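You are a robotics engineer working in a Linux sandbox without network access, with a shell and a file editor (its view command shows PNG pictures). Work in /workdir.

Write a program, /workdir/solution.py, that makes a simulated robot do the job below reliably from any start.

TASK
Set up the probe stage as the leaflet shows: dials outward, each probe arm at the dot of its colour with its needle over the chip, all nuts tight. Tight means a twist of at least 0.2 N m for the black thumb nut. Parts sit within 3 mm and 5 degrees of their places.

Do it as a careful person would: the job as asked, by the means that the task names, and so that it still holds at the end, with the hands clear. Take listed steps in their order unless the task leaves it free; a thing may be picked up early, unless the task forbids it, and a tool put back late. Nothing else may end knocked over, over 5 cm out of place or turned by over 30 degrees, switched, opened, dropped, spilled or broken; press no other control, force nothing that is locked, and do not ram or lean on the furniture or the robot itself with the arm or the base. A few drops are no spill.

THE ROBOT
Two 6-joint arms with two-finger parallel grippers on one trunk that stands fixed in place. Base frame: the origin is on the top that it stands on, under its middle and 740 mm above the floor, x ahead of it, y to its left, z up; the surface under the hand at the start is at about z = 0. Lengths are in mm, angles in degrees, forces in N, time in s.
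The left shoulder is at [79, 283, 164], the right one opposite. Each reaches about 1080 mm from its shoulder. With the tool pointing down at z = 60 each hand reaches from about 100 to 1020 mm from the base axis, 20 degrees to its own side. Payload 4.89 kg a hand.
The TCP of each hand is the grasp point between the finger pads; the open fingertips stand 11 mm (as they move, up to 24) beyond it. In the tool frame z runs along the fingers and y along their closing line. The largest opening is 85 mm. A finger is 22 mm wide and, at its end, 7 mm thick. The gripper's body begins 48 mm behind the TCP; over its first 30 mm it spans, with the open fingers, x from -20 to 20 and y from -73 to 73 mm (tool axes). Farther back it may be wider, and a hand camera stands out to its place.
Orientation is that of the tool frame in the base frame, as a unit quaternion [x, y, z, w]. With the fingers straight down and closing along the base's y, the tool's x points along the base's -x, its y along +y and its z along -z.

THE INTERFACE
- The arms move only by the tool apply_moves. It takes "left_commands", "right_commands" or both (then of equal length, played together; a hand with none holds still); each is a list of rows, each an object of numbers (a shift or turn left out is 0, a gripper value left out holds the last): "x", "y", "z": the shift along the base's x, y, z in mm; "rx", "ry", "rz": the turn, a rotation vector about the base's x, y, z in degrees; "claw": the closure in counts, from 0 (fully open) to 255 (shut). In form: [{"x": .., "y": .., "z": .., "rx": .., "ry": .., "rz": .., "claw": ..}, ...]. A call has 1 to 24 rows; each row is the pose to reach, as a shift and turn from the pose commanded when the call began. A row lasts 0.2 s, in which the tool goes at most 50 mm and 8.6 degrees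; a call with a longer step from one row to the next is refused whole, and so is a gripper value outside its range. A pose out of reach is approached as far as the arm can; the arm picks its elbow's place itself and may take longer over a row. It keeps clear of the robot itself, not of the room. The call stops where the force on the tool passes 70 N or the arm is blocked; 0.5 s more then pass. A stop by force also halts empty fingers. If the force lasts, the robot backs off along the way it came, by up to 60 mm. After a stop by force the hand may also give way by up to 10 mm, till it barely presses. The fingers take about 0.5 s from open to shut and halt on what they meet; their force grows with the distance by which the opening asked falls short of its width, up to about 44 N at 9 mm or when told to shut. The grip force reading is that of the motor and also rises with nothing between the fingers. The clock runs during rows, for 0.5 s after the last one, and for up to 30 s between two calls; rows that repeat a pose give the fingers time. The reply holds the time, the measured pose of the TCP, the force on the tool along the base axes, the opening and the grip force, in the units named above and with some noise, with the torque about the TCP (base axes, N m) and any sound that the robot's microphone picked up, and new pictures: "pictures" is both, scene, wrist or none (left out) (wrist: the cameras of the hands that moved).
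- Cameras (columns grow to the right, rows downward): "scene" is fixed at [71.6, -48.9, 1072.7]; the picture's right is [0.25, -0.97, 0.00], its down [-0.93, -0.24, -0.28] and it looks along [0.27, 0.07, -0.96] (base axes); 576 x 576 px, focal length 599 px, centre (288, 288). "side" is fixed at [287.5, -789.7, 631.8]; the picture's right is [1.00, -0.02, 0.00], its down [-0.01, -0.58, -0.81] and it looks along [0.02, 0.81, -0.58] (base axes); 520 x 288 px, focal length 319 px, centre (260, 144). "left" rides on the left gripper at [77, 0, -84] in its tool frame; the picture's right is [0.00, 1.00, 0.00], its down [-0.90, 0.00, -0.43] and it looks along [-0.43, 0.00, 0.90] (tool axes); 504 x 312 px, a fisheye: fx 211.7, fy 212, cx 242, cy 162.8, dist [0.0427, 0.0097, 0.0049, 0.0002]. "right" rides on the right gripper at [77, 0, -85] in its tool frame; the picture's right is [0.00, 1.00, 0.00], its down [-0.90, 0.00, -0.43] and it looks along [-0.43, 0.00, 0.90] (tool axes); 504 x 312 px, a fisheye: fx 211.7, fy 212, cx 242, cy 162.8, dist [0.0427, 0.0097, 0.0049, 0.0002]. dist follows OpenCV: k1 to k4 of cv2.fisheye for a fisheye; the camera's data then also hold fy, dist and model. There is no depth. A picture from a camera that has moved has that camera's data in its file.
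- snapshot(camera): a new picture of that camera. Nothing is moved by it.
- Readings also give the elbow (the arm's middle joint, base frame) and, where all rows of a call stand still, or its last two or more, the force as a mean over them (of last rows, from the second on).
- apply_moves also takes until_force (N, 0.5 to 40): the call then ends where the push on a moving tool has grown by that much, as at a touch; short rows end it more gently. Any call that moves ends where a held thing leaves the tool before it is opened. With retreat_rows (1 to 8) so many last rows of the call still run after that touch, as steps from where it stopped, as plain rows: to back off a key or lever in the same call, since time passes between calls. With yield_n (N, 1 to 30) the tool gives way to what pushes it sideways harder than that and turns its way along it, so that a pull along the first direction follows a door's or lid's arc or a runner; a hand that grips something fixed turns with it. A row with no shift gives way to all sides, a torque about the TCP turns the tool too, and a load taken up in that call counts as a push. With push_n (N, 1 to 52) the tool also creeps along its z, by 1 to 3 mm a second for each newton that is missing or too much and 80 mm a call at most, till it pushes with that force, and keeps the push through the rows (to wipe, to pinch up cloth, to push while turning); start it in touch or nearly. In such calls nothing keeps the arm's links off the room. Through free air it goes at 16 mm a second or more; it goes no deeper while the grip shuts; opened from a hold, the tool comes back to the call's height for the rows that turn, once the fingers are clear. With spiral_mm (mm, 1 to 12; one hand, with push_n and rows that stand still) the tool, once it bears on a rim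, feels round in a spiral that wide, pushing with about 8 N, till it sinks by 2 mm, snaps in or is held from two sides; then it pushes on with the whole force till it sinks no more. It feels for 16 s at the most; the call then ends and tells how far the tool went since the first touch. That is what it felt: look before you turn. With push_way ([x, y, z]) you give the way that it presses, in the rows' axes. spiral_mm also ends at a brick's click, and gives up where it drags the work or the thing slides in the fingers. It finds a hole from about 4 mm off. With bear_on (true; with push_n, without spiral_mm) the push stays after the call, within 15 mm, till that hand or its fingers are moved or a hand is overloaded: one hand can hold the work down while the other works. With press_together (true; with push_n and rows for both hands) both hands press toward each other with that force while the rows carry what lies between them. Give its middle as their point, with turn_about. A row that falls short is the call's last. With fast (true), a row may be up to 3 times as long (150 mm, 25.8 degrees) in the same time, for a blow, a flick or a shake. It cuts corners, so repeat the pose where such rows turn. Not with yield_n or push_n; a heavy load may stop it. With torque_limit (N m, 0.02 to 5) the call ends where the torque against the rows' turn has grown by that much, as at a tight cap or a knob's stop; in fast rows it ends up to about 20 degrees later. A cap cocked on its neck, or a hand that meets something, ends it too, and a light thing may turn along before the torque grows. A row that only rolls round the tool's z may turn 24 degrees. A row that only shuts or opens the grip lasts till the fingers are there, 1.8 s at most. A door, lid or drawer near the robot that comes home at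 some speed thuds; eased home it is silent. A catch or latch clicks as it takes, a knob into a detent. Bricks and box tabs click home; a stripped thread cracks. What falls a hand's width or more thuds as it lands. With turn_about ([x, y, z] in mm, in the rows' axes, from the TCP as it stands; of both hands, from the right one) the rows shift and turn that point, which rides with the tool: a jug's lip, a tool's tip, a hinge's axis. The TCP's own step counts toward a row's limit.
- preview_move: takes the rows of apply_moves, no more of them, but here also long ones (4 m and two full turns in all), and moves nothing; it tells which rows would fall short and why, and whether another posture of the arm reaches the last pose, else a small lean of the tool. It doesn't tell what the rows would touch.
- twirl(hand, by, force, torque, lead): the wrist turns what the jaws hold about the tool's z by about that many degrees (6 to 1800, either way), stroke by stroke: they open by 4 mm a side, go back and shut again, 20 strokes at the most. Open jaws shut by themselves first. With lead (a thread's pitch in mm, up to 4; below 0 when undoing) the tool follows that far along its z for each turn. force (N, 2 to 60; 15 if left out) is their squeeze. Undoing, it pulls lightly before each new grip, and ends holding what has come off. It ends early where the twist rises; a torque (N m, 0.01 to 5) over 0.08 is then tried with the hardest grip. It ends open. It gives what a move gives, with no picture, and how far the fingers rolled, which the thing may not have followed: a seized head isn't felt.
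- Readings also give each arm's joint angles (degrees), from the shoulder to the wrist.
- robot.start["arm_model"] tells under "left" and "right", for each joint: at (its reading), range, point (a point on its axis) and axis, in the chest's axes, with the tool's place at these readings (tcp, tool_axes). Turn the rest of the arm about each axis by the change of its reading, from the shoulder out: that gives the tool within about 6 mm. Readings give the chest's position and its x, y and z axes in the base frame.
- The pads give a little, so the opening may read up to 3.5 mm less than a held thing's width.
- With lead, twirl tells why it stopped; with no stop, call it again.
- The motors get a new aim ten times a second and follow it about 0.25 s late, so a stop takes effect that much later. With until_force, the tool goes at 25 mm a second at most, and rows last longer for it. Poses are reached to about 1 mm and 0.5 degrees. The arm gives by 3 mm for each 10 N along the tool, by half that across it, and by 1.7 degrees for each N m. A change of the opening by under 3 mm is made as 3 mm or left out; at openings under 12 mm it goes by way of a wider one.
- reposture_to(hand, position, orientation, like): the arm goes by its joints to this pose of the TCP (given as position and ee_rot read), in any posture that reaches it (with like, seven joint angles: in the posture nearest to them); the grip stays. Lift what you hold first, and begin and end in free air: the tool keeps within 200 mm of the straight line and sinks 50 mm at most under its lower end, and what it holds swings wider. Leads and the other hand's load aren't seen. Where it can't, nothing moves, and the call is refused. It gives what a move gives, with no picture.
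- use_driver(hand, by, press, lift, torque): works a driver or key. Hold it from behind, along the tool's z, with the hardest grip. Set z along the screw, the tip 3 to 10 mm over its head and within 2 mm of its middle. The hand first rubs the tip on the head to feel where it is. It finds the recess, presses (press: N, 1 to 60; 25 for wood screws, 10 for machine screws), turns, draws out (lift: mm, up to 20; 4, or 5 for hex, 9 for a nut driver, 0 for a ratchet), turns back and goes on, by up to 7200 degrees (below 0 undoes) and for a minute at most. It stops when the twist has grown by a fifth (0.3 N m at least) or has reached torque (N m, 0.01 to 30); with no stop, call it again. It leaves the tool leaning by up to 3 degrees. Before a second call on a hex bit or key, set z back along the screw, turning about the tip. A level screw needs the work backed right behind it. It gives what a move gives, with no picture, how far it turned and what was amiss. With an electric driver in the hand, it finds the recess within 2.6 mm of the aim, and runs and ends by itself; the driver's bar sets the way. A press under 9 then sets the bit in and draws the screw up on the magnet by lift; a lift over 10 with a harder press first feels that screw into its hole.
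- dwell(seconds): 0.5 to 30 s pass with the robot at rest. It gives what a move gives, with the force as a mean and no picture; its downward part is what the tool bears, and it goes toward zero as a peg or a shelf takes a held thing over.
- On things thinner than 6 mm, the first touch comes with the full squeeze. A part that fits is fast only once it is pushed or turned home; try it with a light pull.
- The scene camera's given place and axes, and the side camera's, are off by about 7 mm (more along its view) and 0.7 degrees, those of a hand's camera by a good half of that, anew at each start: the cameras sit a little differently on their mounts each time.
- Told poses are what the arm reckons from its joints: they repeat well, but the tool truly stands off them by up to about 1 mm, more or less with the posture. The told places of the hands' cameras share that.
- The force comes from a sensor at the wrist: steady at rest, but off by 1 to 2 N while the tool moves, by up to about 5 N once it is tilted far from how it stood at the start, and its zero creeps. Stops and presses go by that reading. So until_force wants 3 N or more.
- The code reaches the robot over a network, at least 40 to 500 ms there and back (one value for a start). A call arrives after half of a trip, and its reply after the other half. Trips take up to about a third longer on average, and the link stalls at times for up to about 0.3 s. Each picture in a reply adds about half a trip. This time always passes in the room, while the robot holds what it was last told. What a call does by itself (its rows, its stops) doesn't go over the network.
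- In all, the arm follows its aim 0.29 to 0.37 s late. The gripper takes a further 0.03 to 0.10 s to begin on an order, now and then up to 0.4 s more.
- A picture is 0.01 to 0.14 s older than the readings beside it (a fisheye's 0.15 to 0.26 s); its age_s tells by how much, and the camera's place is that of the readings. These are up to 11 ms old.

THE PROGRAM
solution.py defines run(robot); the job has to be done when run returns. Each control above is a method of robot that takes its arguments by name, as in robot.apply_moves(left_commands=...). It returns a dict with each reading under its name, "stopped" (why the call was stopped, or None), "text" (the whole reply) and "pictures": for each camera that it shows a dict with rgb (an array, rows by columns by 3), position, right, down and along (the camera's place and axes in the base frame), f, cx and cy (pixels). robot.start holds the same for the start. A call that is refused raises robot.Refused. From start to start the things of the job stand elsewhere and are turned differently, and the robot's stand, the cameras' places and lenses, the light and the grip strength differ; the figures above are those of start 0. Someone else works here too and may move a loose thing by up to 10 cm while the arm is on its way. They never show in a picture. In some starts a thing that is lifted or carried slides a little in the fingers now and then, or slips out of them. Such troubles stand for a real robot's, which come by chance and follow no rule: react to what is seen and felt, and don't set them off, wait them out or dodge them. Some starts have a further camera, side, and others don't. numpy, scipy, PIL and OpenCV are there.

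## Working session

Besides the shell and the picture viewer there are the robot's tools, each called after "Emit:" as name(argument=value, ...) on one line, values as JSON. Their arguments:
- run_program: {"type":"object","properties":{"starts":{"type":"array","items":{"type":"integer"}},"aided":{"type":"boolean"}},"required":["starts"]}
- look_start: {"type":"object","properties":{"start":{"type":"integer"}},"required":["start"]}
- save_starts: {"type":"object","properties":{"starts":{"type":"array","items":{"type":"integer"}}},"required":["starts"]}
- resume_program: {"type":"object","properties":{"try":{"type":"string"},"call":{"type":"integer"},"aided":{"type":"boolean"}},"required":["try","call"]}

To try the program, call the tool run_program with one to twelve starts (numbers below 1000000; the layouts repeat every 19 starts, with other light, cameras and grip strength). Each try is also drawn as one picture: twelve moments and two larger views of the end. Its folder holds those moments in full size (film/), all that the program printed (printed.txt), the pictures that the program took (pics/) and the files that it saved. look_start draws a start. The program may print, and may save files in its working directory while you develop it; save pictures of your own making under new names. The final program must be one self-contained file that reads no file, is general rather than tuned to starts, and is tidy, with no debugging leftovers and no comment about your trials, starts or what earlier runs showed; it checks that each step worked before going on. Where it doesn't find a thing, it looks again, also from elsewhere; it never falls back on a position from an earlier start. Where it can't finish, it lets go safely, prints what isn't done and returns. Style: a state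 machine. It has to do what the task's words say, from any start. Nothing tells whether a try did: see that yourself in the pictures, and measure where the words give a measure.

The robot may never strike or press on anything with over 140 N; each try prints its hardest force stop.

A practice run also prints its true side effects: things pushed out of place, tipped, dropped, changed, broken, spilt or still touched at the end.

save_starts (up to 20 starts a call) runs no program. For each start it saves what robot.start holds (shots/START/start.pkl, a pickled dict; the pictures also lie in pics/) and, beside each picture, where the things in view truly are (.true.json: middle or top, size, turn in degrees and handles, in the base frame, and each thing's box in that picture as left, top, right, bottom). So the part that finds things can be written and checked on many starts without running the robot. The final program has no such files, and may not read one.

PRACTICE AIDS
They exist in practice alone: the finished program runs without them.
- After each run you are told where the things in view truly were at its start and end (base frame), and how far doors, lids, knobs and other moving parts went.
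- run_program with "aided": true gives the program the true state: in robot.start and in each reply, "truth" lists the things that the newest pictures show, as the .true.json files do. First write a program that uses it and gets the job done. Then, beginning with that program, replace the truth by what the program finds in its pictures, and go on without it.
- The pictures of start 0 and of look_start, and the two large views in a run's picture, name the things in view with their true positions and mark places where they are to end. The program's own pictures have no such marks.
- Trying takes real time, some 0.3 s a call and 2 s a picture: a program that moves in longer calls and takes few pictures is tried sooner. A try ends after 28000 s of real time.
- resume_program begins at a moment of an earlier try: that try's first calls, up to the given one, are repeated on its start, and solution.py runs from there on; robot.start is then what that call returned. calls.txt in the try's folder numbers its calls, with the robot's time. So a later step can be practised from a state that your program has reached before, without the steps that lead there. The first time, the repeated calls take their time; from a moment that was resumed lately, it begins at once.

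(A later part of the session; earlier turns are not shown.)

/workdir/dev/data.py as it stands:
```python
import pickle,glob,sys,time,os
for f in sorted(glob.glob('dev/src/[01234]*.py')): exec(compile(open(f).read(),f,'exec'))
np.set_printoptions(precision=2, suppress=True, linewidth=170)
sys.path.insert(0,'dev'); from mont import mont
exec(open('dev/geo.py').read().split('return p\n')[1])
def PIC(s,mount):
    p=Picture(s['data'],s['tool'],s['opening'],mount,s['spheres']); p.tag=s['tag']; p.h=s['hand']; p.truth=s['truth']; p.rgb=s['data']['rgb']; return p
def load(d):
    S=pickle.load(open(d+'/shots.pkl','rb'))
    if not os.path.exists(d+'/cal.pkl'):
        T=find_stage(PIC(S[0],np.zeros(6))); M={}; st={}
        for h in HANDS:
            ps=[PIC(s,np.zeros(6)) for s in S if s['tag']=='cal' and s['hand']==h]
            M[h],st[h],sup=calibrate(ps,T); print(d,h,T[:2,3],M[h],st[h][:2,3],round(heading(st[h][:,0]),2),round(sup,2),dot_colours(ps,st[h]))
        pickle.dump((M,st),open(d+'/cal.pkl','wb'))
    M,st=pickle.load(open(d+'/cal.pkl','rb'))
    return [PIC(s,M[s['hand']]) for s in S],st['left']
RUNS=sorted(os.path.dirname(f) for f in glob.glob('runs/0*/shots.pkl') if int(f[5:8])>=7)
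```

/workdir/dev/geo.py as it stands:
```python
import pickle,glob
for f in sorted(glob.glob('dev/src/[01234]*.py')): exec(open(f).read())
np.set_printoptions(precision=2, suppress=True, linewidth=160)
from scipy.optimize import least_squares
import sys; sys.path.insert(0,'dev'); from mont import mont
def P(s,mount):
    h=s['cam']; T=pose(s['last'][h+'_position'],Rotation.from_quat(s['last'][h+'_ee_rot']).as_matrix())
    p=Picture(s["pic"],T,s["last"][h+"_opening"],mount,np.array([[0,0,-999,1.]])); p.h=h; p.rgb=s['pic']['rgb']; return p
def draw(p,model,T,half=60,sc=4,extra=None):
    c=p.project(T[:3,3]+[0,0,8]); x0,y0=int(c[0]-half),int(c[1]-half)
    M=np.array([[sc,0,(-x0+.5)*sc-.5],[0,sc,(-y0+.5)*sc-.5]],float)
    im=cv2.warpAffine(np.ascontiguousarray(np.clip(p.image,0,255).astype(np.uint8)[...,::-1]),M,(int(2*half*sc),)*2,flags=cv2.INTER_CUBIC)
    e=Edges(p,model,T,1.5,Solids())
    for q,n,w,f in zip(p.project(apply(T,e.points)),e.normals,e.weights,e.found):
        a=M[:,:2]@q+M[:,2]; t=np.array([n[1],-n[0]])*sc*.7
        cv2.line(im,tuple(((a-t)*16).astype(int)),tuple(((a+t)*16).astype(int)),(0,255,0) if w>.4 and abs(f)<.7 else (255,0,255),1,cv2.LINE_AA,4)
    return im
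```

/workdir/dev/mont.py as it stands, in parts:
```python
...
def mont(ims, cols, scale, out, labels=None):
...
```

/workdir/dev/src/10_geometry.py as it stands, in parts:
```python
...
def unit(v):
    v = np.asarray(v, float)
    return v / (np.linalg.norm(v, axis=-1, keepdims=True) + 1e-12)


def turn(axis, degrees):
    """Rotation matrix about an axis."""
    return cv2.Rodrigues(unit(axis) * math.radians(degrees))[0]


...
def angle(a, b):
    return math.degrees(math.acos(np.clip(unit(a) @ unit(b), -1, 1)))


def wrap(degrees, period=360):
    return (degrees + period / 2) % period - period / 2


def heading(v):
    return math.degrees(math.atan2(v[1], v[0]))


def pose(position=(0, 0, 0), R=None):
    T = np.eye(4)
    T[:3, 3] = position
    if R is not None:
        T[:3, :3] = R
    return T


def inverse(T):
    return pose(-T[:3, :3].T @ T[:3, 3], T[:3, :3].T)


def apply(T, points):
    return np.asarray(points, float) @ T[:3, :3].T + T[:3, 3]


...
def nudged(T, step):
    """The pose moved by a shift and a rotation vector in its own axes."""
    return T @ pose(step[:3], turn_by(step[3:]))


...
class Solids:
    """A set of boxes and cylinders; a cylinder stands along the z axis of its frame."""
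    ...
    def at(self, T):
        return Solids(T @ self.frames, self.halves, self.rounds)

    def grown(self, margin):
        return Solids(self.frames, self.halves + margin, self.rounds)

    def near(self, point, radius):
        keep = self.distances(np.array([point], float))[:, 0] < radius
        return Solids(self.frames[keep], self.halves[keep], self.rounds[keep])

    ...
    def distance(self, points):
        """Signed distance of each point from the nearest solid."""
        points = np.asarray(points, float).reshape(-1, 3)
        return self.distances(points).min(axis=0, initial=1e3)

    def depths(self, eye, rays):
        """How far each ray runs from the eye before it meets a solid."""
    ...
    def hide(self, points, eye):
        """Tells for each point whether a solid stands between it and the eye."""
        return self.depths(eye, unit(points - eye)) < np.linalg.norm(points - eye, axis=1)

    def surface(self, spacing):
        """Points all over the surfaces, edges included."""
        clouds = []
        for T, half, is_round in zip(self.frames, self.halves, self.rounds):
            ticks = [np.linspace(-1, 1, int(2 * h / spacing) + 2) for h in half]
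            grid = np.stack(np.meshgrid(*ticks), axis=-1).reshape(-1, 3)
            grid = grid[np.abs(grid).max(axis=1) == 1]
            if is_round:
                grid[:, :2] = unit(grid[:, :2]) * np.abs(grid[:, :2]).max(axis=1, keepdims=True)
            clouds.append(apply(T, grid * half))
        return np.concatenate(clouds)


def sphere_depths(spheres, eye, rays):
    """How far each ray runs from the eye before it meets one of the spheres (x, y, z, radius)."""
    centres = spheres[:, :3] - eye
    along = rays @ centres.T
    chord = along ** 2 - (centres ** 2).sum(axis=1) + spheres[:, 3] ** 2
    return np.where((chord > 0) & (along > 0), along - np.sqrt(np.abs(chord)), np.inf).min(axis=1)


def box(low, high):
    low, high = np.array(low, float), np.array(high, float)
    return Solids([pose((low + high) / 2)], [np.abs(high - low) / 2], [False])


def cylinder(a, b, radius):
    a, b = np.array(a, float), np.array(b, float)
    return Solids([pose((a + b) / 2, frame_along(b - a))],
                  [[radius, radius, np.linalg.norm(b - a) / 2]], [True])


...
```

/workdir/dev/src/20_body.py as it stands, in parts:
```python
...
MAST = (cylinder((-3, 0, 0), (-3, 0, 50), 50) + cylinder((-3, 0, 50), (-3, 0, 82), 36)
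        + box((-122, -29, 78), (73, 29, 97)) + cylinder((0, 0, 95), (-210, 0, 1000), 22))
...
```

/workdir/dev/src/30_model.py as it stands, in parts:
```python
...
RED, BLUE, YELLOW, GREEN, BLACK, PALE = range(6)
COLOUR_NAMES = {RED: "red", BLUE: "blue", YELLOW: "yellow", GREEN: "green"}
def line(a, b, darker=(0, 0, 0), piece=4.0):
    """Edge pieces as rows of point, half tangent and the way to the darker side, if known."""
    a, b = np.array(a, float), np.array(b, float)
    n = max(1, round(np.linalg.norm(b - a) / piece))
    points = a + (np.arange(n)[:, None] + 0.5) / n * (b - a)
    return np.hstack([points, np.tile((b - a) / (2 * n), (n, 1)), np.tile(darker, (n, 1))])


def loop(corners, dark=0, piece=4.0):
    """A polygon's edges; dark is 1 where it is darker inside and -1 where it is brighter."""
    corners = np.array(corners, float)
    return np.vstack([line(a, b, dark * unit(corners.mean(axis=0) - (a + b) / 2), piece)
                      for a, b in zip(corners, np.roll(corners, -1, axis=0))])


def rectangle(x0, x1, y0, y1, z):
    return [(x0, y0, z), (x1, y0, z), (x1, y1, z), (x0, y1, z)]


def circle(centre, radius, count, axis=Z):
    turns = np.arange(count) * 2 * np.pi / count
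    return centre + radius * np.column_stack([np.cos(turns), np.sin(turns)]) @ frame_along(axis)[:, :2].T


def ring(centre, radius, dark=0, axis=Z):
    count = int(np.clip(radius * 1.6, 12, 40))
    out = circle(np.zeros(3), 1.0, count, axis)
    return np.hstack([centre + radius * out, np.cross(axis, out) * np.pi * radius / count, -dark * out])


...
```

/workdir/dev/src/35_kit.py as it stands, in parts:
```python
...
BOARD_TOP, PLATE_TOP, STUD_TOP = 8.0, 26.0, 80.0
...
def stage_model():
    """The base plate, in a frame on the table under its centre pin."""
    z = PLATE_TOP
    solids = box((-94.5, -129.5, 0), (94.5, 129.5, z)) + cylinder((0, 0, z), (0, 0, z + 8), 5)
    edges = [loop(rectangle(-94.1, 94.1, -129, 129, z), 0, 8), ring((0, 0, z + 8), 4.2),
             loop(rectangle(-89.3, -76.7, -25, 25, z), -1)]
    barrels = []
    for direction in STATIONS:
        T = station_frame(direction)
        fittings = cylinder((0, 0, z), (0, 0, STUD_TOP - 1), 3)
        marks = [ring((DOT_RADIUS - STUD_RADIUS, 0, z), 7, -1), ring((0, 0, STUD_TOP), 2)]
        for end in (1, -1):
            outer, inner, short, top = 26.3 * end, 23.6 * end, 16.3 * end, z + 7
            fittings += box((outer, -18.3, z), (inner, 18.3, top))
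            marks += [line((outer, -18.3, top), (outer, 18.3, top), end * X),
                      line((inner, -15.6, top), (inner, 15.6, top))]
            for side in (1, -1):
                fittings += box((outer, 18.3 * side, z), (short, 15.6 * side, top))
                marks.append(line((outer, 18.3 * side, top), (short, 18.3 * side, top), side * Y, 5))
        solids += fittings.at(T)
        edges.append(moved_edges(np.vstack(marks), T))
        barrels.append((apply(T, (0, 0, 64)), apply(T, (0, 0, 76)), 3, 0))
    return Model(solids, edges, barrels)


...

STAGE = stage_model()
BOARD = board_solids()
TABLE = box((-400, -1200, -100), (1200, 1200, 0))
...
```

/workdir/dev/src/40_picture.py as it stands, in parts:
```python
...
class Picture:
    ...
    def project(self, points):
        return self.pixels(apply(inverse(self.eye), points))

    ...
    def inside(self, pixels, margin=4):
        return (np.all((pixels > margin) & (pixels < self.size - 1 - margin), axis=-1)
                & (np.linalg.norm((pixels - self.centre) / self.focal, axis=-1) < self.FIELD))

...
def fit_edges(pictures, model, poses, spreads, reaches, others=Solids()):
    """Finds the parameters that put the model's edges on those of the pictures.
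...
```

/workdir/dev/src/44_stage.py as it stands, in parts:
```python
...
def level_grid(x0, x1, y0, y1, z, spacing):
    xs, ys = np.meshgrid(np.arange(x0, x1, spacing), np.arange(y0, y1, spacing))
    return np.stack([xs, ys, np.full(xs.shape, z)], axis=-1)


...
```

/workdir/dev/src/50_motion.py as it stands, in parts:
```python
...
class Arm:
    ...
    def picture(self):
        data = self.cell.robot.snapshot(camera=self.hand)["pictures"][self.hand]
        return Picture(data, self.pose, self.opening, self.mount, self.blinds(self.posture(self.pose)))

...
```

View /workdir/v/a.png

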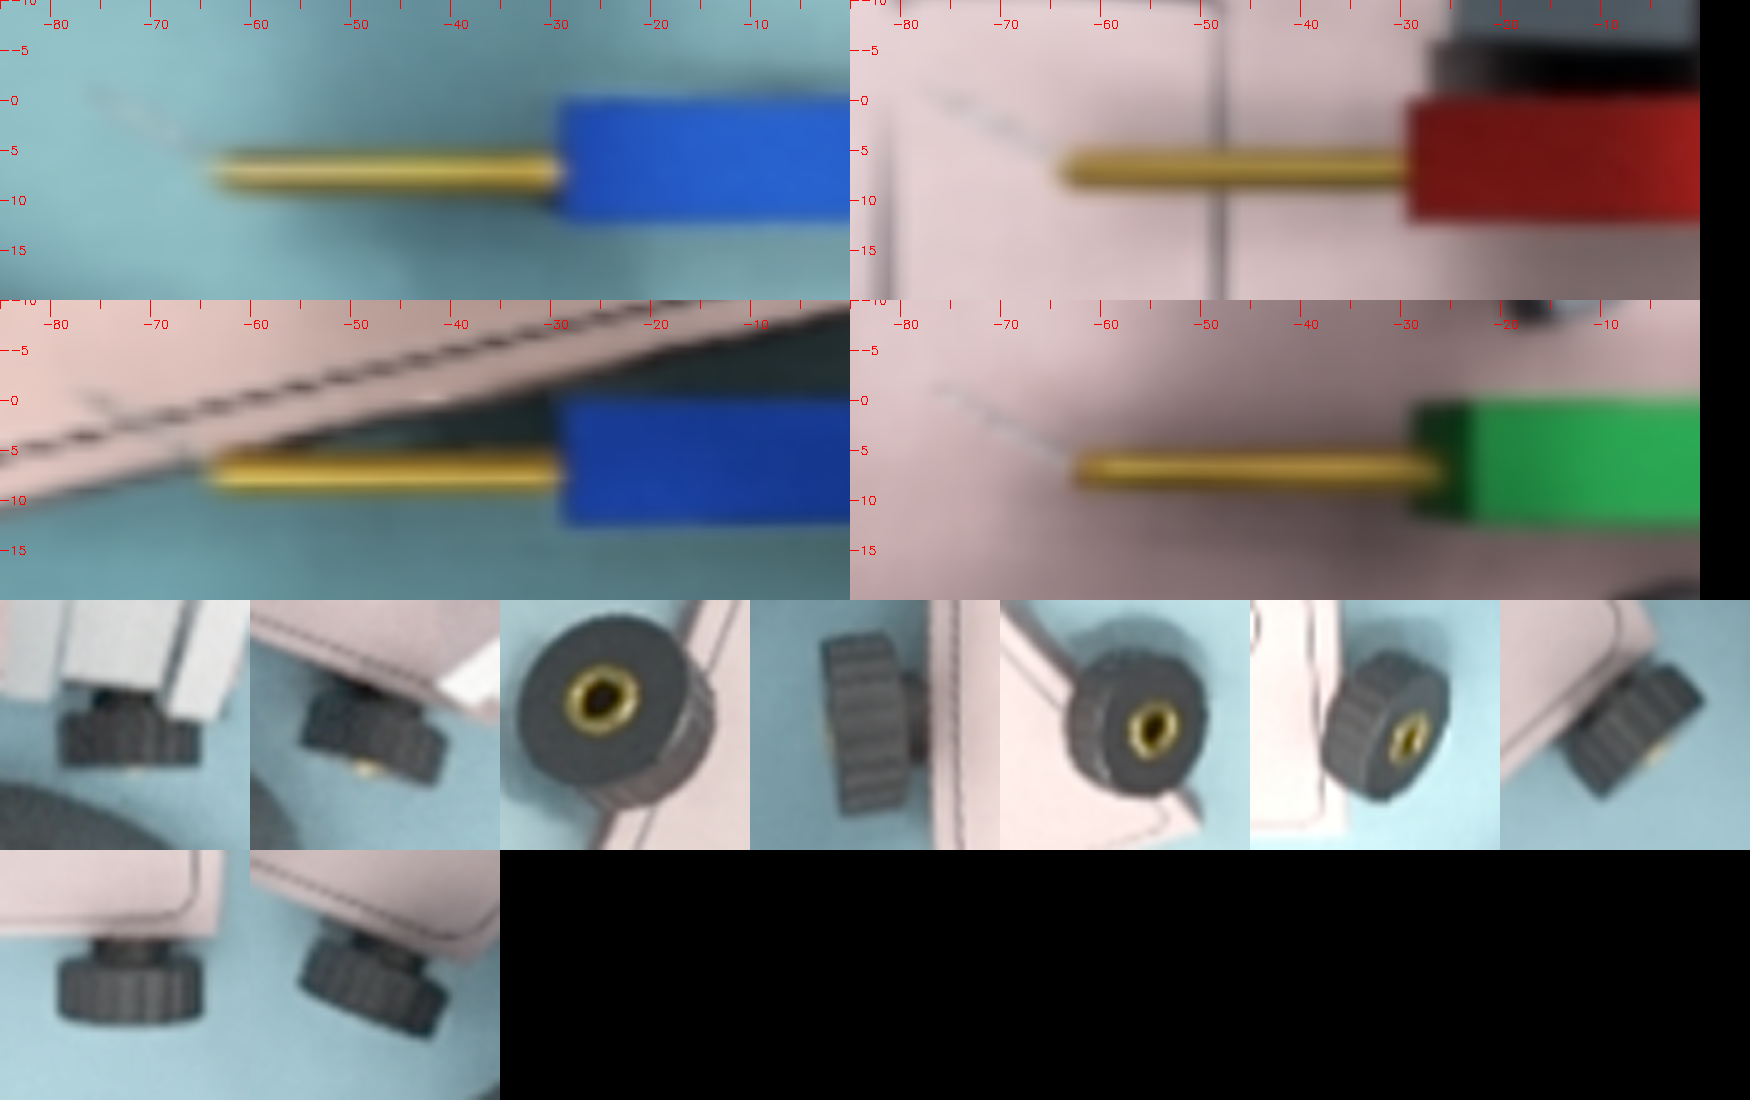

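```bash
cd /workdir; python3 - <<'E'
s=open('dev/src/10_geometry.py').read()
s=s.replace('''def sphere_depths(''','''def spread(count, dimensions):
    """Evenly spread points in the unit cube."""
    return (0.5 + np.arange(count)[:, None] * [0.8191725, 0.6710436, 0.5497005][:dimensions]) % 1


def sphere_depths(''')
s=s.replace('''        return np.concatenate(clouds)

''','''        return np.concatenate(clouds)

    def facets(self, area):
        """Points that each stand for so much of the surfaces, and their normals."""
        points, normals = [], []
        for T, half, is_round in zip(self.frames, self.halves, self.rounds):
            for axis, side in itertools.product(range(3), (1, -1)):
                size = 4 * half.prod() / half[axis] * (np.pi / 4 if is_round else 1)
                p = np.insert(2 * spread(int(size / area + 0.5), 2) - 1, axis, side, axis=1)
                n = np.tile(side * np.eye(3)[axis], (len(p), 1))
                if is_round:
                    p[:, :2] = unit(p[:, :2]) * np.abs(p[:, :2]).max(axis=1, keepdims=True)
                    n = n if axis == 2 else p * [1, 1, 0]
                points.append(apply(T, p * half))
                normals.append(n @ T[:3, :3].T)
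        return np.concatenate(points), np.concatenate(normals)

''')
open('dev/src/10_geometry.py','w').write(s)

s=open('dev/src/30_model.py').read()
s+='''class Kind(Model):
    """A kind of loose part: its coloured pieces, the ways it can rest and the ways to grip it.

    A piece is (solids, colour, weight of that colour as evidence). Resting ways are given by the
    part's axis that points up, the upright one first.
    """

    SIGHTS = unit(np.column_stack([np.cos(np.arange(160) * 2.39996), np.sin(np.arange(160) * 2.39996),
                                   np.tan(np.arcsin(np.linspace(-0.994, 0.994, 160)))]))
    SAMPLES = 72

    def __init__(self, name, pieces, edges, barrels, centre, ups, is_round):
        super().__init__(sum((solids for solids, _, _ in pieces), Solids()), edges, barrels)
        self.name, self.pieces, self.is_round = name, pieces, is_round
        self.centre, self.ups = np.array(centre, float), np.array(ups, float)
        self.colour = pieces[0][1]
        self.cloud = self.solids.surface(4.0)
        corners = self.solids.surface(9.0)
        self.feet = corners[self.solids.distance(corners + 0.5 * unit(corners - self.centre)) > 0]
        self.radius = np.linalg.norm(self.cloud - self.centre, axis=1).max()

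    @functools.cached_property
    def skin(self):
        """For each line of sight: evenly weighted points, their normals and colours, and the whole weight."""
        points, normals, colours = [], [], []
        for solids, colour, weight in self.pieces:
            p, n = solids.facets(4.0 / weight)
            bare = self.solids.distance(p + 0.05 * n) > 0
            points += list(p[bare])
            normals += list(n[bare])
            colours += [colour] * bare.sum()
        points, normals, picks, weights = np.array(points), np.array(normals), [], []
        for sight in self.SIGHTS:
            seen = ~self.solids.hide(points + 0.1 * normals, self.centre + 300 * sight)
            shares = np.cumsum(np.maximum(normals @ sight, 0) * seen)
            picks.append(np.searchsorted(shares, (np.arange(self.SAMPLES) + 0.5) / self.SAMPLES * shares[-1]))
            weights.append(shares[-1])
        return ((points - self.centre).astype(np.float32)[picks], normals.astype(np.float32)[picks],
                np.array(colours)[picks], np.array(weights) / max(weights))


'''
open('dev/src/30_model.py','w').write(s)

s=open('dev/src/35_kit.py').read()
s=s.replace('''STAGE = stage_model()''','''def disc(radius, z0, z1):
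    return cylinder((0, 0, z0), (0, 0, z1), radius)


def upright_edges(x0, x1, half_width, height):
    return [line((x, y, 0), (x, y, height)) for x in (x0, x1) for y in (-half_width, half_width)]


def chuck_kind():
    wall = Solids()
    for direction in range(0, 360, 20):
        wall += box((19.3, -4.4, 12), (26.4, 4.4, 16)).at(pose(R=turn(Z, direction)))
    edges = [ring((0, 0, 0), 26.8), ring((0, 0, 16), 26.5), ring((0, 0, 16), 19.3), ring((0, 0, 12), 19.2),
             ring((0, 0, -0.1), 5.5, 1)]
    pieces = [(disc(26.8, 0, 12) + wall, YELLOW, 0.5), (disc(5.5, -0.1, 1), BLACK, 1)]
    return Kind("chuck", pieces, edges, [((0, 0, 0), (0, 0, 16), 26.8, 0)], (0, 0, 8), [Z, -Z, X], True)


def carrier_kind():
    edges = [ring((0, 0, 0), 18), ring((0, 0, 13), 18), loop(rectangle(-11.5, 11.5, -11.5, 11.5, 14.2), 1),
             loop(rectangle(-5.8, 5.8, -5.8, 5.8, 15), -1)]
    pieces = [(disc(18, 0, 13), PALE, 1), (box((-11.5, -11.5, 13), (11.5, 11.5, 14.2)), BLACK, 2),
              (box((-5.8, -5.8, 14), (5.8, 5.8, 15)), PALE, 0.3)]
    return Kind("chip carrier", pieces, edges, [((0, 0, 0), (0, 0, 13), 18, 0)], (0, 0, 7), [Z, -Z, X], True)


def positioner_kind():
    dial = (26.3, 0, 20), (34.8, 0, 20)
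    body = box((-22, -14, 0), (22, 14, 30))
    edges = [loop(rectangle(-22, 22, -14, 14, 0)), loop(rectangle(-22.1, 22.1, -14.1, 14.1, 10.4), 0, 8),
             ring((0, 0, 30.1), 3.7, 1), ring((0, 0, -0.1), 3.7, 1), ring(dial[0], 6.5, 1, X),
             ring(dial[1], 6.5, 1, X)] + upright_edges(-22, 22, 14, 34)
    for side in (1, -1):
        body += box((-22, 7.8 * side, 30), (22, 14 * side, 34))
        edges += [loop(rectangle(-22, 22, 7.8 * side, 14 * side, 34)), line((22 * side, -6.5, 30), (22 * side, 6.5, 30))]
    pieces = [(body, PALE, 1), (cylinder(*dial, 6.5), BLACK, 3), (disc(3.7, -0.1, 30.1), BLACK, 5)]
    return Kind("positioner", pieces, edges, [(*dial, 6.5, 1)], (0, 0, 17), [Z, Y, -Y, X, -Z], False)


def arm_kind(colour):
    rod = (-26, 0, 7), (-62.5, 0, 7)
    edges = [loop(rectangle(-26, 22, -6, 6, z)) for z in (0, 12)] + upright_edges(-26, 22, 6, 12)
    edges += [ring((0, 0, z), 3.65, 1) for z in (-0.1, 12.1)] + [line((-62.5, -1, 7), (-62.5, 1, 7))]
    pieces = [(box((-26, -6, 0), (22, 6, 12)), colour, 1), (cylinder(*rod, 1.75), YELLOW, 2),
              (disc(3.65, -0.1, 12.1), BLACK, 4), (cylinder(rod[1], (-76, 0, -1), 0.5), PALE, 0.01)]
    return Kind(f"{COLOUR_NAMES[colour]} probe arm", pieces, edges, [(*rod, 1.75, 0)], (-2, 0, 6),
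                [Z, Y, -Y, -X, -Z], False)


def nut_kind():
    edges = [ring((0, 0, 4), 12.8, 1), ring((0, 0, 13.5), 12.8), ring((0, 0, 0), 7.5), ring((0, 0, 14), 4.8, -1),
             ring((0, 0, 14.1), 3, 1)]
    pieces = [(disc(12.8, 4, 13.5) + disc(7.5, 0, 4), BLACK, 2), (disc(4.8, 13, 14), YELLOW, 6),
              (disc(3, 13.5, 14.1), BLACK, 1)]
    barrels = [((0, 0, 4), (0, 0, 13.5), 12.8, 1), ((0, 0, 0), (0, 0, 4), 7.5, 1)]
    return Kind("thumb nut", pieces, edges, barrels, (0, 0, 8.5), [Z, -Z, X], True)


CHUCK, CARRIER, POSITIONER, NUT = chuck_kind(), carrier_kind(), positioner_kind(), nut_kind()
PROBE_ARMS = {colour: arm_kind(colour) for colour in COLOUR_NAMES}
STAGE = stage_model()''')
open('dev/src/35_kit.py','w').write(s)
E
cat > dev/src/46_search.py <<'E'
# --------------------------------------------------------------------------------------
# Finding the parts: colour evidence leads to rough poses, and the edges make them exact
# --------------------------------------------------------------------------------------

def ramp(value, no, yes):
    return np.clip((value - no) / (yes - no), 0, 1)


class Ground:
    """The height of whatever the parts can lie on."""

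    CORNER, SPACING, SHAPE = np.array([-200.0, -800.0]), 2.0, (800, 480)

    def __init__(self, solids):
        self.heights = np.zeros(self.SHAPE, np.float32)
        for T, half, is_round in zip(solids.frames, solids.halves, solids.rounds):
            section = circle(np.zeros(3), 1, 16) if is_round else np.array(rectangle(-1, 1, -1, 1, 0))
            corners = apply(T, np.vstack([section + Z, section - Z]) * half)
            hull = cv2.convexHull(self.cells(corners).astype(np.int32))
            layer = cv2.fillConvexPoly(np.zeros_like(self.heights), hull, float(corners[:, 2].max()))
            self.heights = np.maximum(self.heights, layer)

    def cells(self, points):
        return np.clip(np.rint((points[..., :2] - self.CORNER) / self.SPACING), 0, np.array(self.SHAPE[::-1]) - 1)

    def under(self, points):
        cells = self.cells(points).astype(int)
        return self.heights[cells[..., 1], cells[..., 0]]


class View:
    """A picture with, for each pixel, how well it fits each colour and how far the eye is free."""

    COARSE = 3

    def __init__(self, picture, stage):
        self.picture, self.eye = picture, picture.eye[:3, 3]
        width, height = picture.size
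        pixels = level_grid(0, width, 0, height, 0, self.COARSE)[..., :2] + (self.COARSE - 1) / 2
        rays = picture.rays(pixels).reshape(-1, 3)
        plate, board = (solids.at(stage).depths(self.eye, rays) for solids in (PLATE, BOARD))
        robot = np.minimum((picture.hand.grown(1.5) + MAST).depths(self.eye, rays),
                           sphere_depths(picture.spheres, self.eye, rays))
        robot[~picture.inside(pixels, 1).ravel()] = 0
        self.free = np.minimum(robot, np.minimum(plate, board) + 8).reshape(pixels.shape[:2])
        on_plate, on_board = (cv2.resize(mask.reshape(pixels.shape[:2]).astype(np.uint8), (width, height),
                                         interpolation=cv2.INTER_NEAREST) > 0
                              for mask in (plate < robot, board < np.minimum(plate, robot)))
        self.layers = self.colour_layers(picture.image, on_plate, on_board)

    @staticmethod
    def colour_layers(image, on_plate, on_board):
        """Scores from -1 to 1; the board's pink serves as the white balance."""
        logs = np.log(cv2.GaussianBlur(image, (0, 0), 0.5) + 6)
        red, blue, light = logs[..., 0] - logs[..., 1], logs[..., 2] - logs[..., 1], image.max(axis=2)
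        reference = on_board & (light > 90) & (light < 245)
        if reference.sum() > 2000:
            red = red - np.clip(np.median(red[reference]) - 0.11, -0.08, 0.08)
            blue = blue - np.clip(np.median(blue[reference]) - 0.01, -0.08, 0.08)
        around = cv2.blur(cv2.morphologyEx(light, cv2.MORPH_CLOSE, np.ones((61, 61))), (15, 15))
        black = np.maximum(ramp(light / (around + 1), 0.7, 0.42), ramp(light, 65, 40))
        pale = ramp(red, 0.075, 0.025) * ramp(red, -0.3, -0.17) * ramp(np.abs(blue - 0.05), 0.3, 0.15)
        if on_plate.sum() > 500:
            plate = np.median(light[on_plate])
            black = np.where(on_plate, np.minimum(black, ramp(light / plate, 1.0, 0.6)), black)
            pale = np.where(on_plate, pale * ramp(light / plate, 1.0, 1.5), pale)
        layers = {RED: ramp(red, 0.35, 0.7) * ramp(blue, -0.7, -0.4),
                  BLUE: ramp(blue, 0.27, 0.5),
                  YELLOW: ramp(blue, -0.15, -0.45) * ramp(red, -0.35, -0.15) * ramp(red, 0.8, 0.5),
                  GREEN: ramp(red, -0.25, -0.5) * ramp(blue, -0.1, -0.3)}
        vivid = np.max(list(layers.values()), axis=0)
        layers[BLACK] = black * (1 - vivid * ramp(light, 35, 70))
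        layers[PALE] = pale * (1 - ramp(light / (around + 1), 0.55, 0.35)) * ramp(light, 45, 75)
        return np.stack([2 * layers[colour] - 1 for colour in sorted(layers)], axis=-1).astype(np.float16)

    def evidence(self, points, colours):
        """For each point its colour's score there, and whether it can be seen."""
        local = (points - self.eye.astype(np.float32)) @ self.picture.eye[:3, :3].astype(np.float32)
        pixels = np.clip(np.rint(self.picture.pixels(local)), 0, self.picture.size - 1).astype(int)
        column, row = pixels[..., 0], pixels[..., 1]
        seen = np.linalg.norm(local, axis=-1) < self.free[row // self.COARSE, column // self.COARSE]
        return self.layers[row, column, colours] * seen, seen

    def weight(self, point):
        return min(1.0, 170 / np.linalg.norm(self.eye - point)) ** 1.5


def best_views(views, point, count=4):
    """The nearest views that show a place, from directions that differ."""
    patch = np.vstack([circle(point, 12, 4), point])
    rest = [(v.weight(point) * v.evidence(patch, PALE)[1].mean() ** 2, v) for v in views]
    chosen = []
    while len(chosen) < count and rest:
        merit, view = max(rest, key=lambda item: item[0])
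        if merit < 0.08:
            break
        chosen.append(view)
        rest = [(m * (0.5 if angle(v.eye - point, view.eye - point) < 20 else 1), v) for m, v in rest if v is not view]
    return chosen


def likeness(kind, views, places, turns):
    """For many poses of a part's centre: the colour evidence, and its share of what could be seen."""
    points, normals, colours, weights = kind.skin
    evidence, seen = np.zeros((2, len(places)))
    for view in views:
        sight = (np.einsum("ni,nij->nj", view.eye - places, turns) @ kind.SIGHTS.T).argmax(axis=1)
        world = places[:, None].astype(np.float32) + points[sight] @ turns.transpose(0, 2, 1).astype(np.float32)
        score, visible = view.evidence(world, colours[sight])
        mirroring = (colours[sight] == PALE) & (np.einsum("nmj,nj->nm", normals[sight], turns[:, 2]) < 0.5)
        weight = view.weight(places[0]) * weights[sight]
        evidence += weight * (score * ~mirroring).mean(axis=1)
        seen += weight * (visible & ~mirroring).mean(axis=1)
    return evidence / sum(v.weight(places[0]) for v in views), evidence / (seen + 1e-3)


def resting_turn(up):
    """A rotation that puts this axis of a part upward."""
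    return np.eye(3) if up[2] > 0.5 else turn(X, 180) if up[2] < -0.5 else turn(np.cross(up, Z), 90)


def rough_poses(kind, views, ground, point, radius):
    """Evolves poses on the ground round a place; returns the best of the kinds of pose that differ."""
    random = np.random.default_rng(0)
    count = int(np.clip(radius ** 2 * 3, 1000, 4000))
    grid = spread(count, 3)
    places = point + np.insert(radius * (2 * grid[:, :2] - 1), 2, 0, axis=1)
    ways = np.array([resting_turn(up) for up in kind.ups])[np.maximum(np.arange(count) % (len(kind.ups) + 2) - 2, 0)]
    leans = random.normal(0, 22, (count, 3)) * [1, 1, 0] * (random.random((count, 1)) < 0.3)
    turns = Rotation.from_rotvec(leans, degrees=True) * Rotation.from_rotvec(2 * np.pi * grid[:, 2:] * Z)
    turns, lifts = turns.as_matrix() @ ways, np.zeros(count)
    for step in (1.0, 0.8, 0.6, 0.45, 0.3, 0.2, 0.15, 0.0):
        feet = (kind.feet - kind.centre) @ turns.transpose(0, 2, 1)
        places[:, 2] = (ground.under(places[:, None] + feet) - feet[..., 2]).max(axis=1) + lifts
        off_level = np.degrees(np.arccos(np.clip((turns[:, 2] @ kind.ups.T).max(axis=1), -1, 1)))
        scores = likeness(kind, views, places, turns)[0] - 0.001 * np.minimum(off_level, 25) - 0.004 * np.abs(lifts)
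        axes = turns[:, :, 2:] if kind.is_round else turns
        leaders, left = [], scores.copy()
        while len(leaders) < (10 if step > 0.5 else 6) and left.max() > -9:
            leaders.append(left.argmax())
            alike = np.einsum("nij,ij->nj", axes, axes[leaders[-1]]).min(axis=1) > 0.8
            left[alike & (np.linalg.norm(places - places[leaders[-1]], axis=1) < 14)] = -9
        if step == 0:
            return [(scores[i], pose(places[i] - turns[i] @ kind.centre, turns[i])) for i in leaders]
        parents = np.tile(leaders, 45)
        size = step * random.random((len(parents), 1)) * (np.arange(len(parents)) >= len(leaders))[:, None]
        tilting, lifting = random.random((2, len(parents), 1)) < [[[0.5]], [[0.15]]]
        spins = random.normal(0, 1, (len(parents), 3)) * size * (22 * Z + (28 if kind.is_round else 14) * tilting * (X + Y))
        places = places[parents] + random.normal(0, 7, (len(parents), 3)) * size
        turns = Rotation.from_rotvec(spins, degrees=True).as_matrix() @ turns[parents]
        lifts = np.clip(lifts[parents] + (random.normal(0, 12, size.shape) * size * lifting)[:, 0], -8, 35)


class Sighting:
    """A part's pose with the shares of its edges and of its colours that the views confirm."""

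    def __init__(self, kind, views, T, support):
        self.kind, self.pose, self.support = kind, T, support
        self.evidence, self.share = (float(v[0]) for v in likeness(kind, views, self.centre[None], T[None, :3, :3]))
        self.quality = self.support + 0.5 * self.share

    @property
    def centre(self):
        return apply(self.pose, self.kind.centre)

    @property
    def solids(self):
        return self.kind.solids.at(self.pose)


def sharpen(kind, views, T, spreads, others, reaches=(4, 3, 2, 1.5, 1.5)):
    """Fits a part's edges; the spreads are along and about the base frame's axes, at the part's centre."""
    middle = pose(apply(T, kind.centre))
    relative = inverse(middle) @ T
    x, support = fit_edges([v.picture for v in views], kind, lambda x, p: (p.eye, nudged(middle, x) @ relative),
                           spreads, reaches, others.near(middle[:3, 3], 120))
    return Sighting(kind, views, nudged(middle, x) @ relative, support)


def level_off(sighting, views, ground, others):
    """Lays a part flat where that fits the pictures about as well."""
    kind, T = sighting.kind, sighting.pose
    ups = kind.ups @ T[:3, :3].T
    if kind.is_round:
        ups[-1] = unit(Z - T[2, 2] * T[:3, 2])
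    up = ups[ups[:, 2].argmax()]
    if angle(up, Z) > 9:
        return sighting
    R = turn(np.cross(up, Z), angle(up, Z)) @ T[:3, :3]
    T = pose(sighting.centre - R @ kind.centre, R)
    flat = sharpen(kind, views, T, (2, 2, 2, 0.1, 0.1, 4), others, (2, 1.5, 1.5))
    return flat if flat.support > sighting.support - 0.04 else sighting


def find_part(kind, views, ground, others, point, radius):
    """The best sighting of this kind of part round a place, or None."""
    views = best_views(views, point)
    if not views:
        return None
    guesses = rough_poses(kind, views, ground, point, radius)
    if guesses[0][0] < 0.03:
        return None
    sightings = []
    for score, T in guesses[:4]:
        if score > 0.6 * guesses[0][0]:
            twins = [T]
            if kind is CARRIER:
                twins.append(T @ pose(R=turn(Z, 45)))
            elif kind in PROBE_ARMS.values():
                twins.append(T @ pose((0, 0, 12), turn(X, 180)))
            sightings += [sharpen(kind, views, twin, (3, 3, 3, 8, 8, 10), others) for twin in twins]
    return level_off(max(sightings, key=lambda s: s.quality), views, ground, others)


def likely_places(colour, height, views, ground, area, count):
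    """The places where the views agree most on a colour at some height above the ground."""
    grid = level_grid(*area, 0, 4.0)
    grid[..., 2] = np.minimum(ground.under(grid), PLATE_TOP) + height
    total, weights = np.zeros((2, *grid.shape[:2]))
    for view in views:
        score, seen = view.evidence(grid.astype(np.float32), colour)
        rays = view.eye - grid
        weight = (rays[..., 2] / np.linalg.norm(rays, axis=2)) ** 2 * np.minimum(1, 200 / np.linalg.norm(rays, axis=2)) ** 2
        total += weight * (score + seen)
        weights += 2 * weight * seen
    agreement = cv2.GaussianBlur(total / (weights + 0.02), (0, 0), 1.3)
    peaks = (agreement == ndimage.maximum_filter(agreement, 9)) & (agreement > 0.25)
    return grid[peaks][np.argsort(-agreement[peaks])][:count]


E
sed -i 's/^BOARD = board_solids()/PLATE = box((-94.5, -129.5, 0), (94.5, 129.5, PLATE_TOP))\nBOARD = board_solids()/; s/    solids = box((-94.5, -129.5, 0), (94.5, 129.5, z)) + cylinder/    solids = box((-94.5, -129.5, 0), (94.5, 129.5, z)) + cylinder/' dev/src/35_kit.py
cat >> dev/data.py <<'E'
KIND={'brass chuck':CHUCK,'chip carrier':CARRIER,'probe positioner':POSITIONER,'black thumb nut':NUT,**{k.name:k for k in PROBE_ARMS.values()}}
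MID={CHUCK:(0,0,8),CARRIER:(0,0,7.5),POSITIONER:(6.5,0,17),NUT:(0,0,7),**{k:(-27,0,4.5) for k in PROBE_ARMS.values()}}
def versus(s,t):
    T=s.pose; return apply(T,MID[s.kind])-t['centre'], (0 if s.kind in(CHUCK,NUT) else wrap(heading(T[:,0])-t['yaw'],90 if s.kind is CARRIER else 360)), angle(T[:3,2],Z)-t['tilt']
E
cat > dev/t12.py <<'E'
exec(open('dev/data.py').read())
ims=[];lab=[]
for d in RUNS:
    ps,st=load(d); G=Ground((BOARD+STAGE.solids).at(st)); others=STAGE.core.at(st)
    for k,p in enumerate(ps):
        if not p.tag.startswith('lo '): continue
        ts=[t for t in p.truth if t['name']==p.tag[3:]]
        if not ts: continue
        t=min(ts,key=lambda t:np.linalg.norm(p.project(np.array(t['centre']))-[242,130])); kind=KIND[t['name']]
        t0=time.time(); V=[View(q,st) for q in ps[k-1:k+1]]; t1=time.time()
        c=np.array(t['centre'])+(25*turn(Z,t['yaw'])[:,0] if 'arm' in t['name'] else 0)+[5,-6,0]
        s=find_part(kind,V,G,others,c,18)
        if s is None: print(d[9:],t['name'],'none'); continue
        e,y,tl=versus(s,t)
        print(len(ims),d[9:],t['name'][:12],'t',t['tilt'],'err',e.round(1),'%.1f %.1f'%(y,tl),'sup %.2f share %.2f ev %.2f'%(s.support,s.share,s.evidence),'%.2f %.2f'%(t1-t0,time.time()-t1),'<<<<' if np.abs(e).max()>2.2 or abs(y)>3 or abs(tl)>4 else '')
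        ims.append(draw(p,kind,s.pose,60,1.7)); lab.append(len(lab))
mont(ims,9,1,'v/a.png',lab)
E
python3 dev/t12.py
```

```text
0 start6 probe positi t 0 err [ 0.2 14.6  0.6] 179.9 0.0 sup 0.61 share 0.89 ev 0.59 0.34 0.52 <<<<
1 start6 red probe ar t 0 err [ 2.   0.3 -0.1] -0.6 90.0 sup 0.73 share 0.82 ev 0.59 0.25 0.32 <<<<
2 start6 yellow probe t 0 err [0.5 0.3 1.5] -0.3 180.0 sup 0.81 share 0.62 ev 0.47 0.25 0.35 <<<<
3 start6 probe positi t 0 err [-0.1  0.8  0.7] -0.1 0.0 sup 0.70 share 0.91 ev 0.59 0.26 0.19 
4 start6 probe positi t 0 err [1.3 0.1 0.4] 0.3 180.0 sup 0.22 share 0.02 ev 0.01 0.26 0.14 <<<<
5 start7 probe positi t 0 err [-0.3 -1.3 -0. ] 0.7 0.0 sup 0.61 share 0.89 ev 0.55 0.25 0.20 
6 start7 black thumb  t 38 err [-2.1 -1.2 -1.4] 0.0 5.0 sup 0.50 share 0.88 ev 0.48 0.25 0.30 <<<<
7 start7 black thumb  t 0 err [ 0.1 -0.8 -0.2] 0.0 0.0 sup 0.74 share 0.87 ev 0.86 0.23 0.17 
8 start8 probe positi t 90 err [ 1.4 -0.9  0.6] 0.6 -0.0 sup 0.69 share 0.93 ev 0.48 0.27 0.19 
9 start8 yellow probe t 6 err [-2.1  1.1  1.9] -0.0 169.9 sup 0.81 share 0.76 ev 0.62 0.22 0.23 <<<<
10 start8 red probe ar t 15 err [-0.9  1.7  1.5] -0.1 155.1 sup 0.83 share 0.75 ev 0.61 0.24 0.22 <<<<
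11 start8 blue probe a t 90 err [-0.5  0.6 -0.7] 0.9 -0.0 sup 0.78 share 0.70 ev 0.51 0.22 0.29 
12 start8 green probe  t 0 err [-0.1  0.1  2.2] -0.2 180.0 sup 0.81 share 0.68 ev 0.52 0.23 0.36 <<<<
13 start8 brass chuck t 0 err [-1.1 -0.1  0.7] 0.0 0.0 sup 0.65 share 0.90 ev 0.89 0.22 0.62 
14 start8 black thumb  t 53 err [-0.8  0.5 -0.9] 0.0 -3.7 sup 0.73 share 0.85 ev 0.76 0.21 0.15 
15 start8 probe positi t 0 err [-1.1 -0.1 -0.3] 0.7 0.0 sup 0.65 share 0.93 ev 0.60 0.21 0.19 
16 start10 chip carrier t 0 err [ 0.6  1.6 -2.4] -0.2 0.0 sup 0.79 share 0.93 ev 0.78 0.22 0.23 <<<<
17 start10 red probe ar t 90 err [ 0.9  0.7 -1.5] -0.7 -0.0 sup 0.75 share 0.84 ev 0.60 0.25 0.18 
18 start10 probe positi t 0 err [0.5 0.3 0.8] -0.4 0.0 sup 0.67 share 0.92 ev 0.60 0.25 0.19 
19 start10 blue probe a t 8 err [-2.  -0.4  6.3] -0.3 82.0 sup 0.67 share 0.67 ev 0.47 0.22 0.17 <<<<
20 start10 green probe  t 15 err [ 1.2  0.1 -4.8] -0.1 75.0 sup 0.70 share 0.76 ev 0.56 0.23 0.19 <<<<
21 start10 probe positi t 0 err [-1.   0.5 -1. ] -0.6 0.0 sup 0.51 share 0.90 ev 0.54 0.23 0.20 
22 start10 black thumb  t 48 err [-0.8  0.   0.6] 0.0 -0.2 sup 0.72 share 0.94 ev 0.57 0.23 0.15 
23 start12 black thumb  t 15 err [ 0.8 -1.3  0.5] 0.0 0.3 sup 0.78 share 0.93 ev 0.91 0.24 0.16 
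24 start12 red probe ar t 6 err [-1.2  0.6  5.1] 0.3 167.0 sup 0.85 share 0.63 ev 0.45 0.24 0.22 <<<<
25 start12 probe positi t 0 err [-0.4 -0.7 -0.3] -0.4 0.0 sup 0.76 share 0.95 ev 0.62 0.24 0.22 
26 start12 probe positi t 0 err [-1.3 -0.2  0.4] -0.1 0.0 sup 0.78 share 0.98 ev 0.64 0.23 0.23 
27 start12 probe positi t 0 err [-1.2 -0.7 -0.6] -0.7 0.0 sup 0.69 share 0.90 ev 0.54 0.23 0.22 
28 start12 blue probe a t 90 err [-2.8 -1.3  1. ] -1.0 86.3 sup 0.64 share 0.54 ev 0.47 0.24 0.20 <<<<
29 start12 green probe  t 1 err [-1.4  0.3  5. ] 0.5 175.5 sup 0.88 share 0.61 ev 0.47 0.23 0.20 <<<<
30 start18 black thumb  t 16 err [-0.4 -0.3 -0.2] 0.0 -2.1 sup 0.71 share 0.92 ev 0.85 0.22 0.14 
31 start18 chip carrier t 0 err [-1.4 -0.3 -2.7] -0.0 0.0 sup 0.76 share 0.82 ev 0.72 0.22 0.13 <<<<
32 start18 black thumb  t 14 err [-0.   0.2  0.4] 0.0 0.6 sup 0.72 share 0.95 ev 0.92 0.26 0.15 
33 start18 probe positi t 0 err [ 1.  -0.   0.3] -0.3 0.0 sup 0.62 share 0.93 ev 0.55 0.24 0.18 
34 start18 probe positi t 0 err [0.7 0.  0.4] 0.4 0.0 sup 0.55 share 0.78 ev 0.45 0.22 0.20 
35 start2 probe positi t 14 err [-0.2  0.9 -0.5] -0.4 -0.9 sup 0.68 share 0.93 ev 0.59 0.23 0.18 
36 start2 probe positi t 0 err [0.1 0.8 0.4] 0.2 0.0 sup 0.72 share 0.94 ev 0.61 0.22 0.20 
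37 start2 probe positi t 0 err [ 0.5  1.6 -0.7] -0.4 0.0 sup 0.70 share 0.95 ev 0.61 0.23 0.16 
38 start2 green probe  t 90 err [0.3 0.1 2.7] -0.7 -0.0 sup 0.72 share 0.74 ev 0.51 0.25 0.26 <<<<
39 start3 black thumb  t 0 err [0.9 0.3 0.5] 0.0 0.0 sup 0.81 share 0.81 ev 0.81 0.24 0.15 
40 start3 chip carrier t 0 err [ 1.1  0.2 -1. ] -0.3 0.0 sup 0.72 share 0.84 ev 0.69 0.21 0.12 
41 start3 red probe ar t 7 err [ 1.9 -0.4  2.3] -1.1 87.1 sup 0.81 share 0.70 ev 0.50 0.23 0.21 <<<<
42 start3 black thumb  t 0 err [-0.   1.1  2.6] 0.0 0.0 sup 0.73 share 0.89 ev 0.89 0.23 0.14 <<<<
43 start3 blue probe a t 6 err [ 1.6 -0.3 -2.2] -0.7 1.7 sup 0.83 share 0.72 ev 0.62 0.22 0.23 
44 start3 probe positi t 0 err [ 1.   0.2 -0.3] 0.1 0.0 sup 0.65 share 0.97 ev 0.63 0.23 0.16 
45 start3 probe positi t 18 err [ 3.8  4.5 -8.2] 0.0 158.2 sup 0.50 share 0.78 ev 0.46 0.21 0.17 <<<<
```

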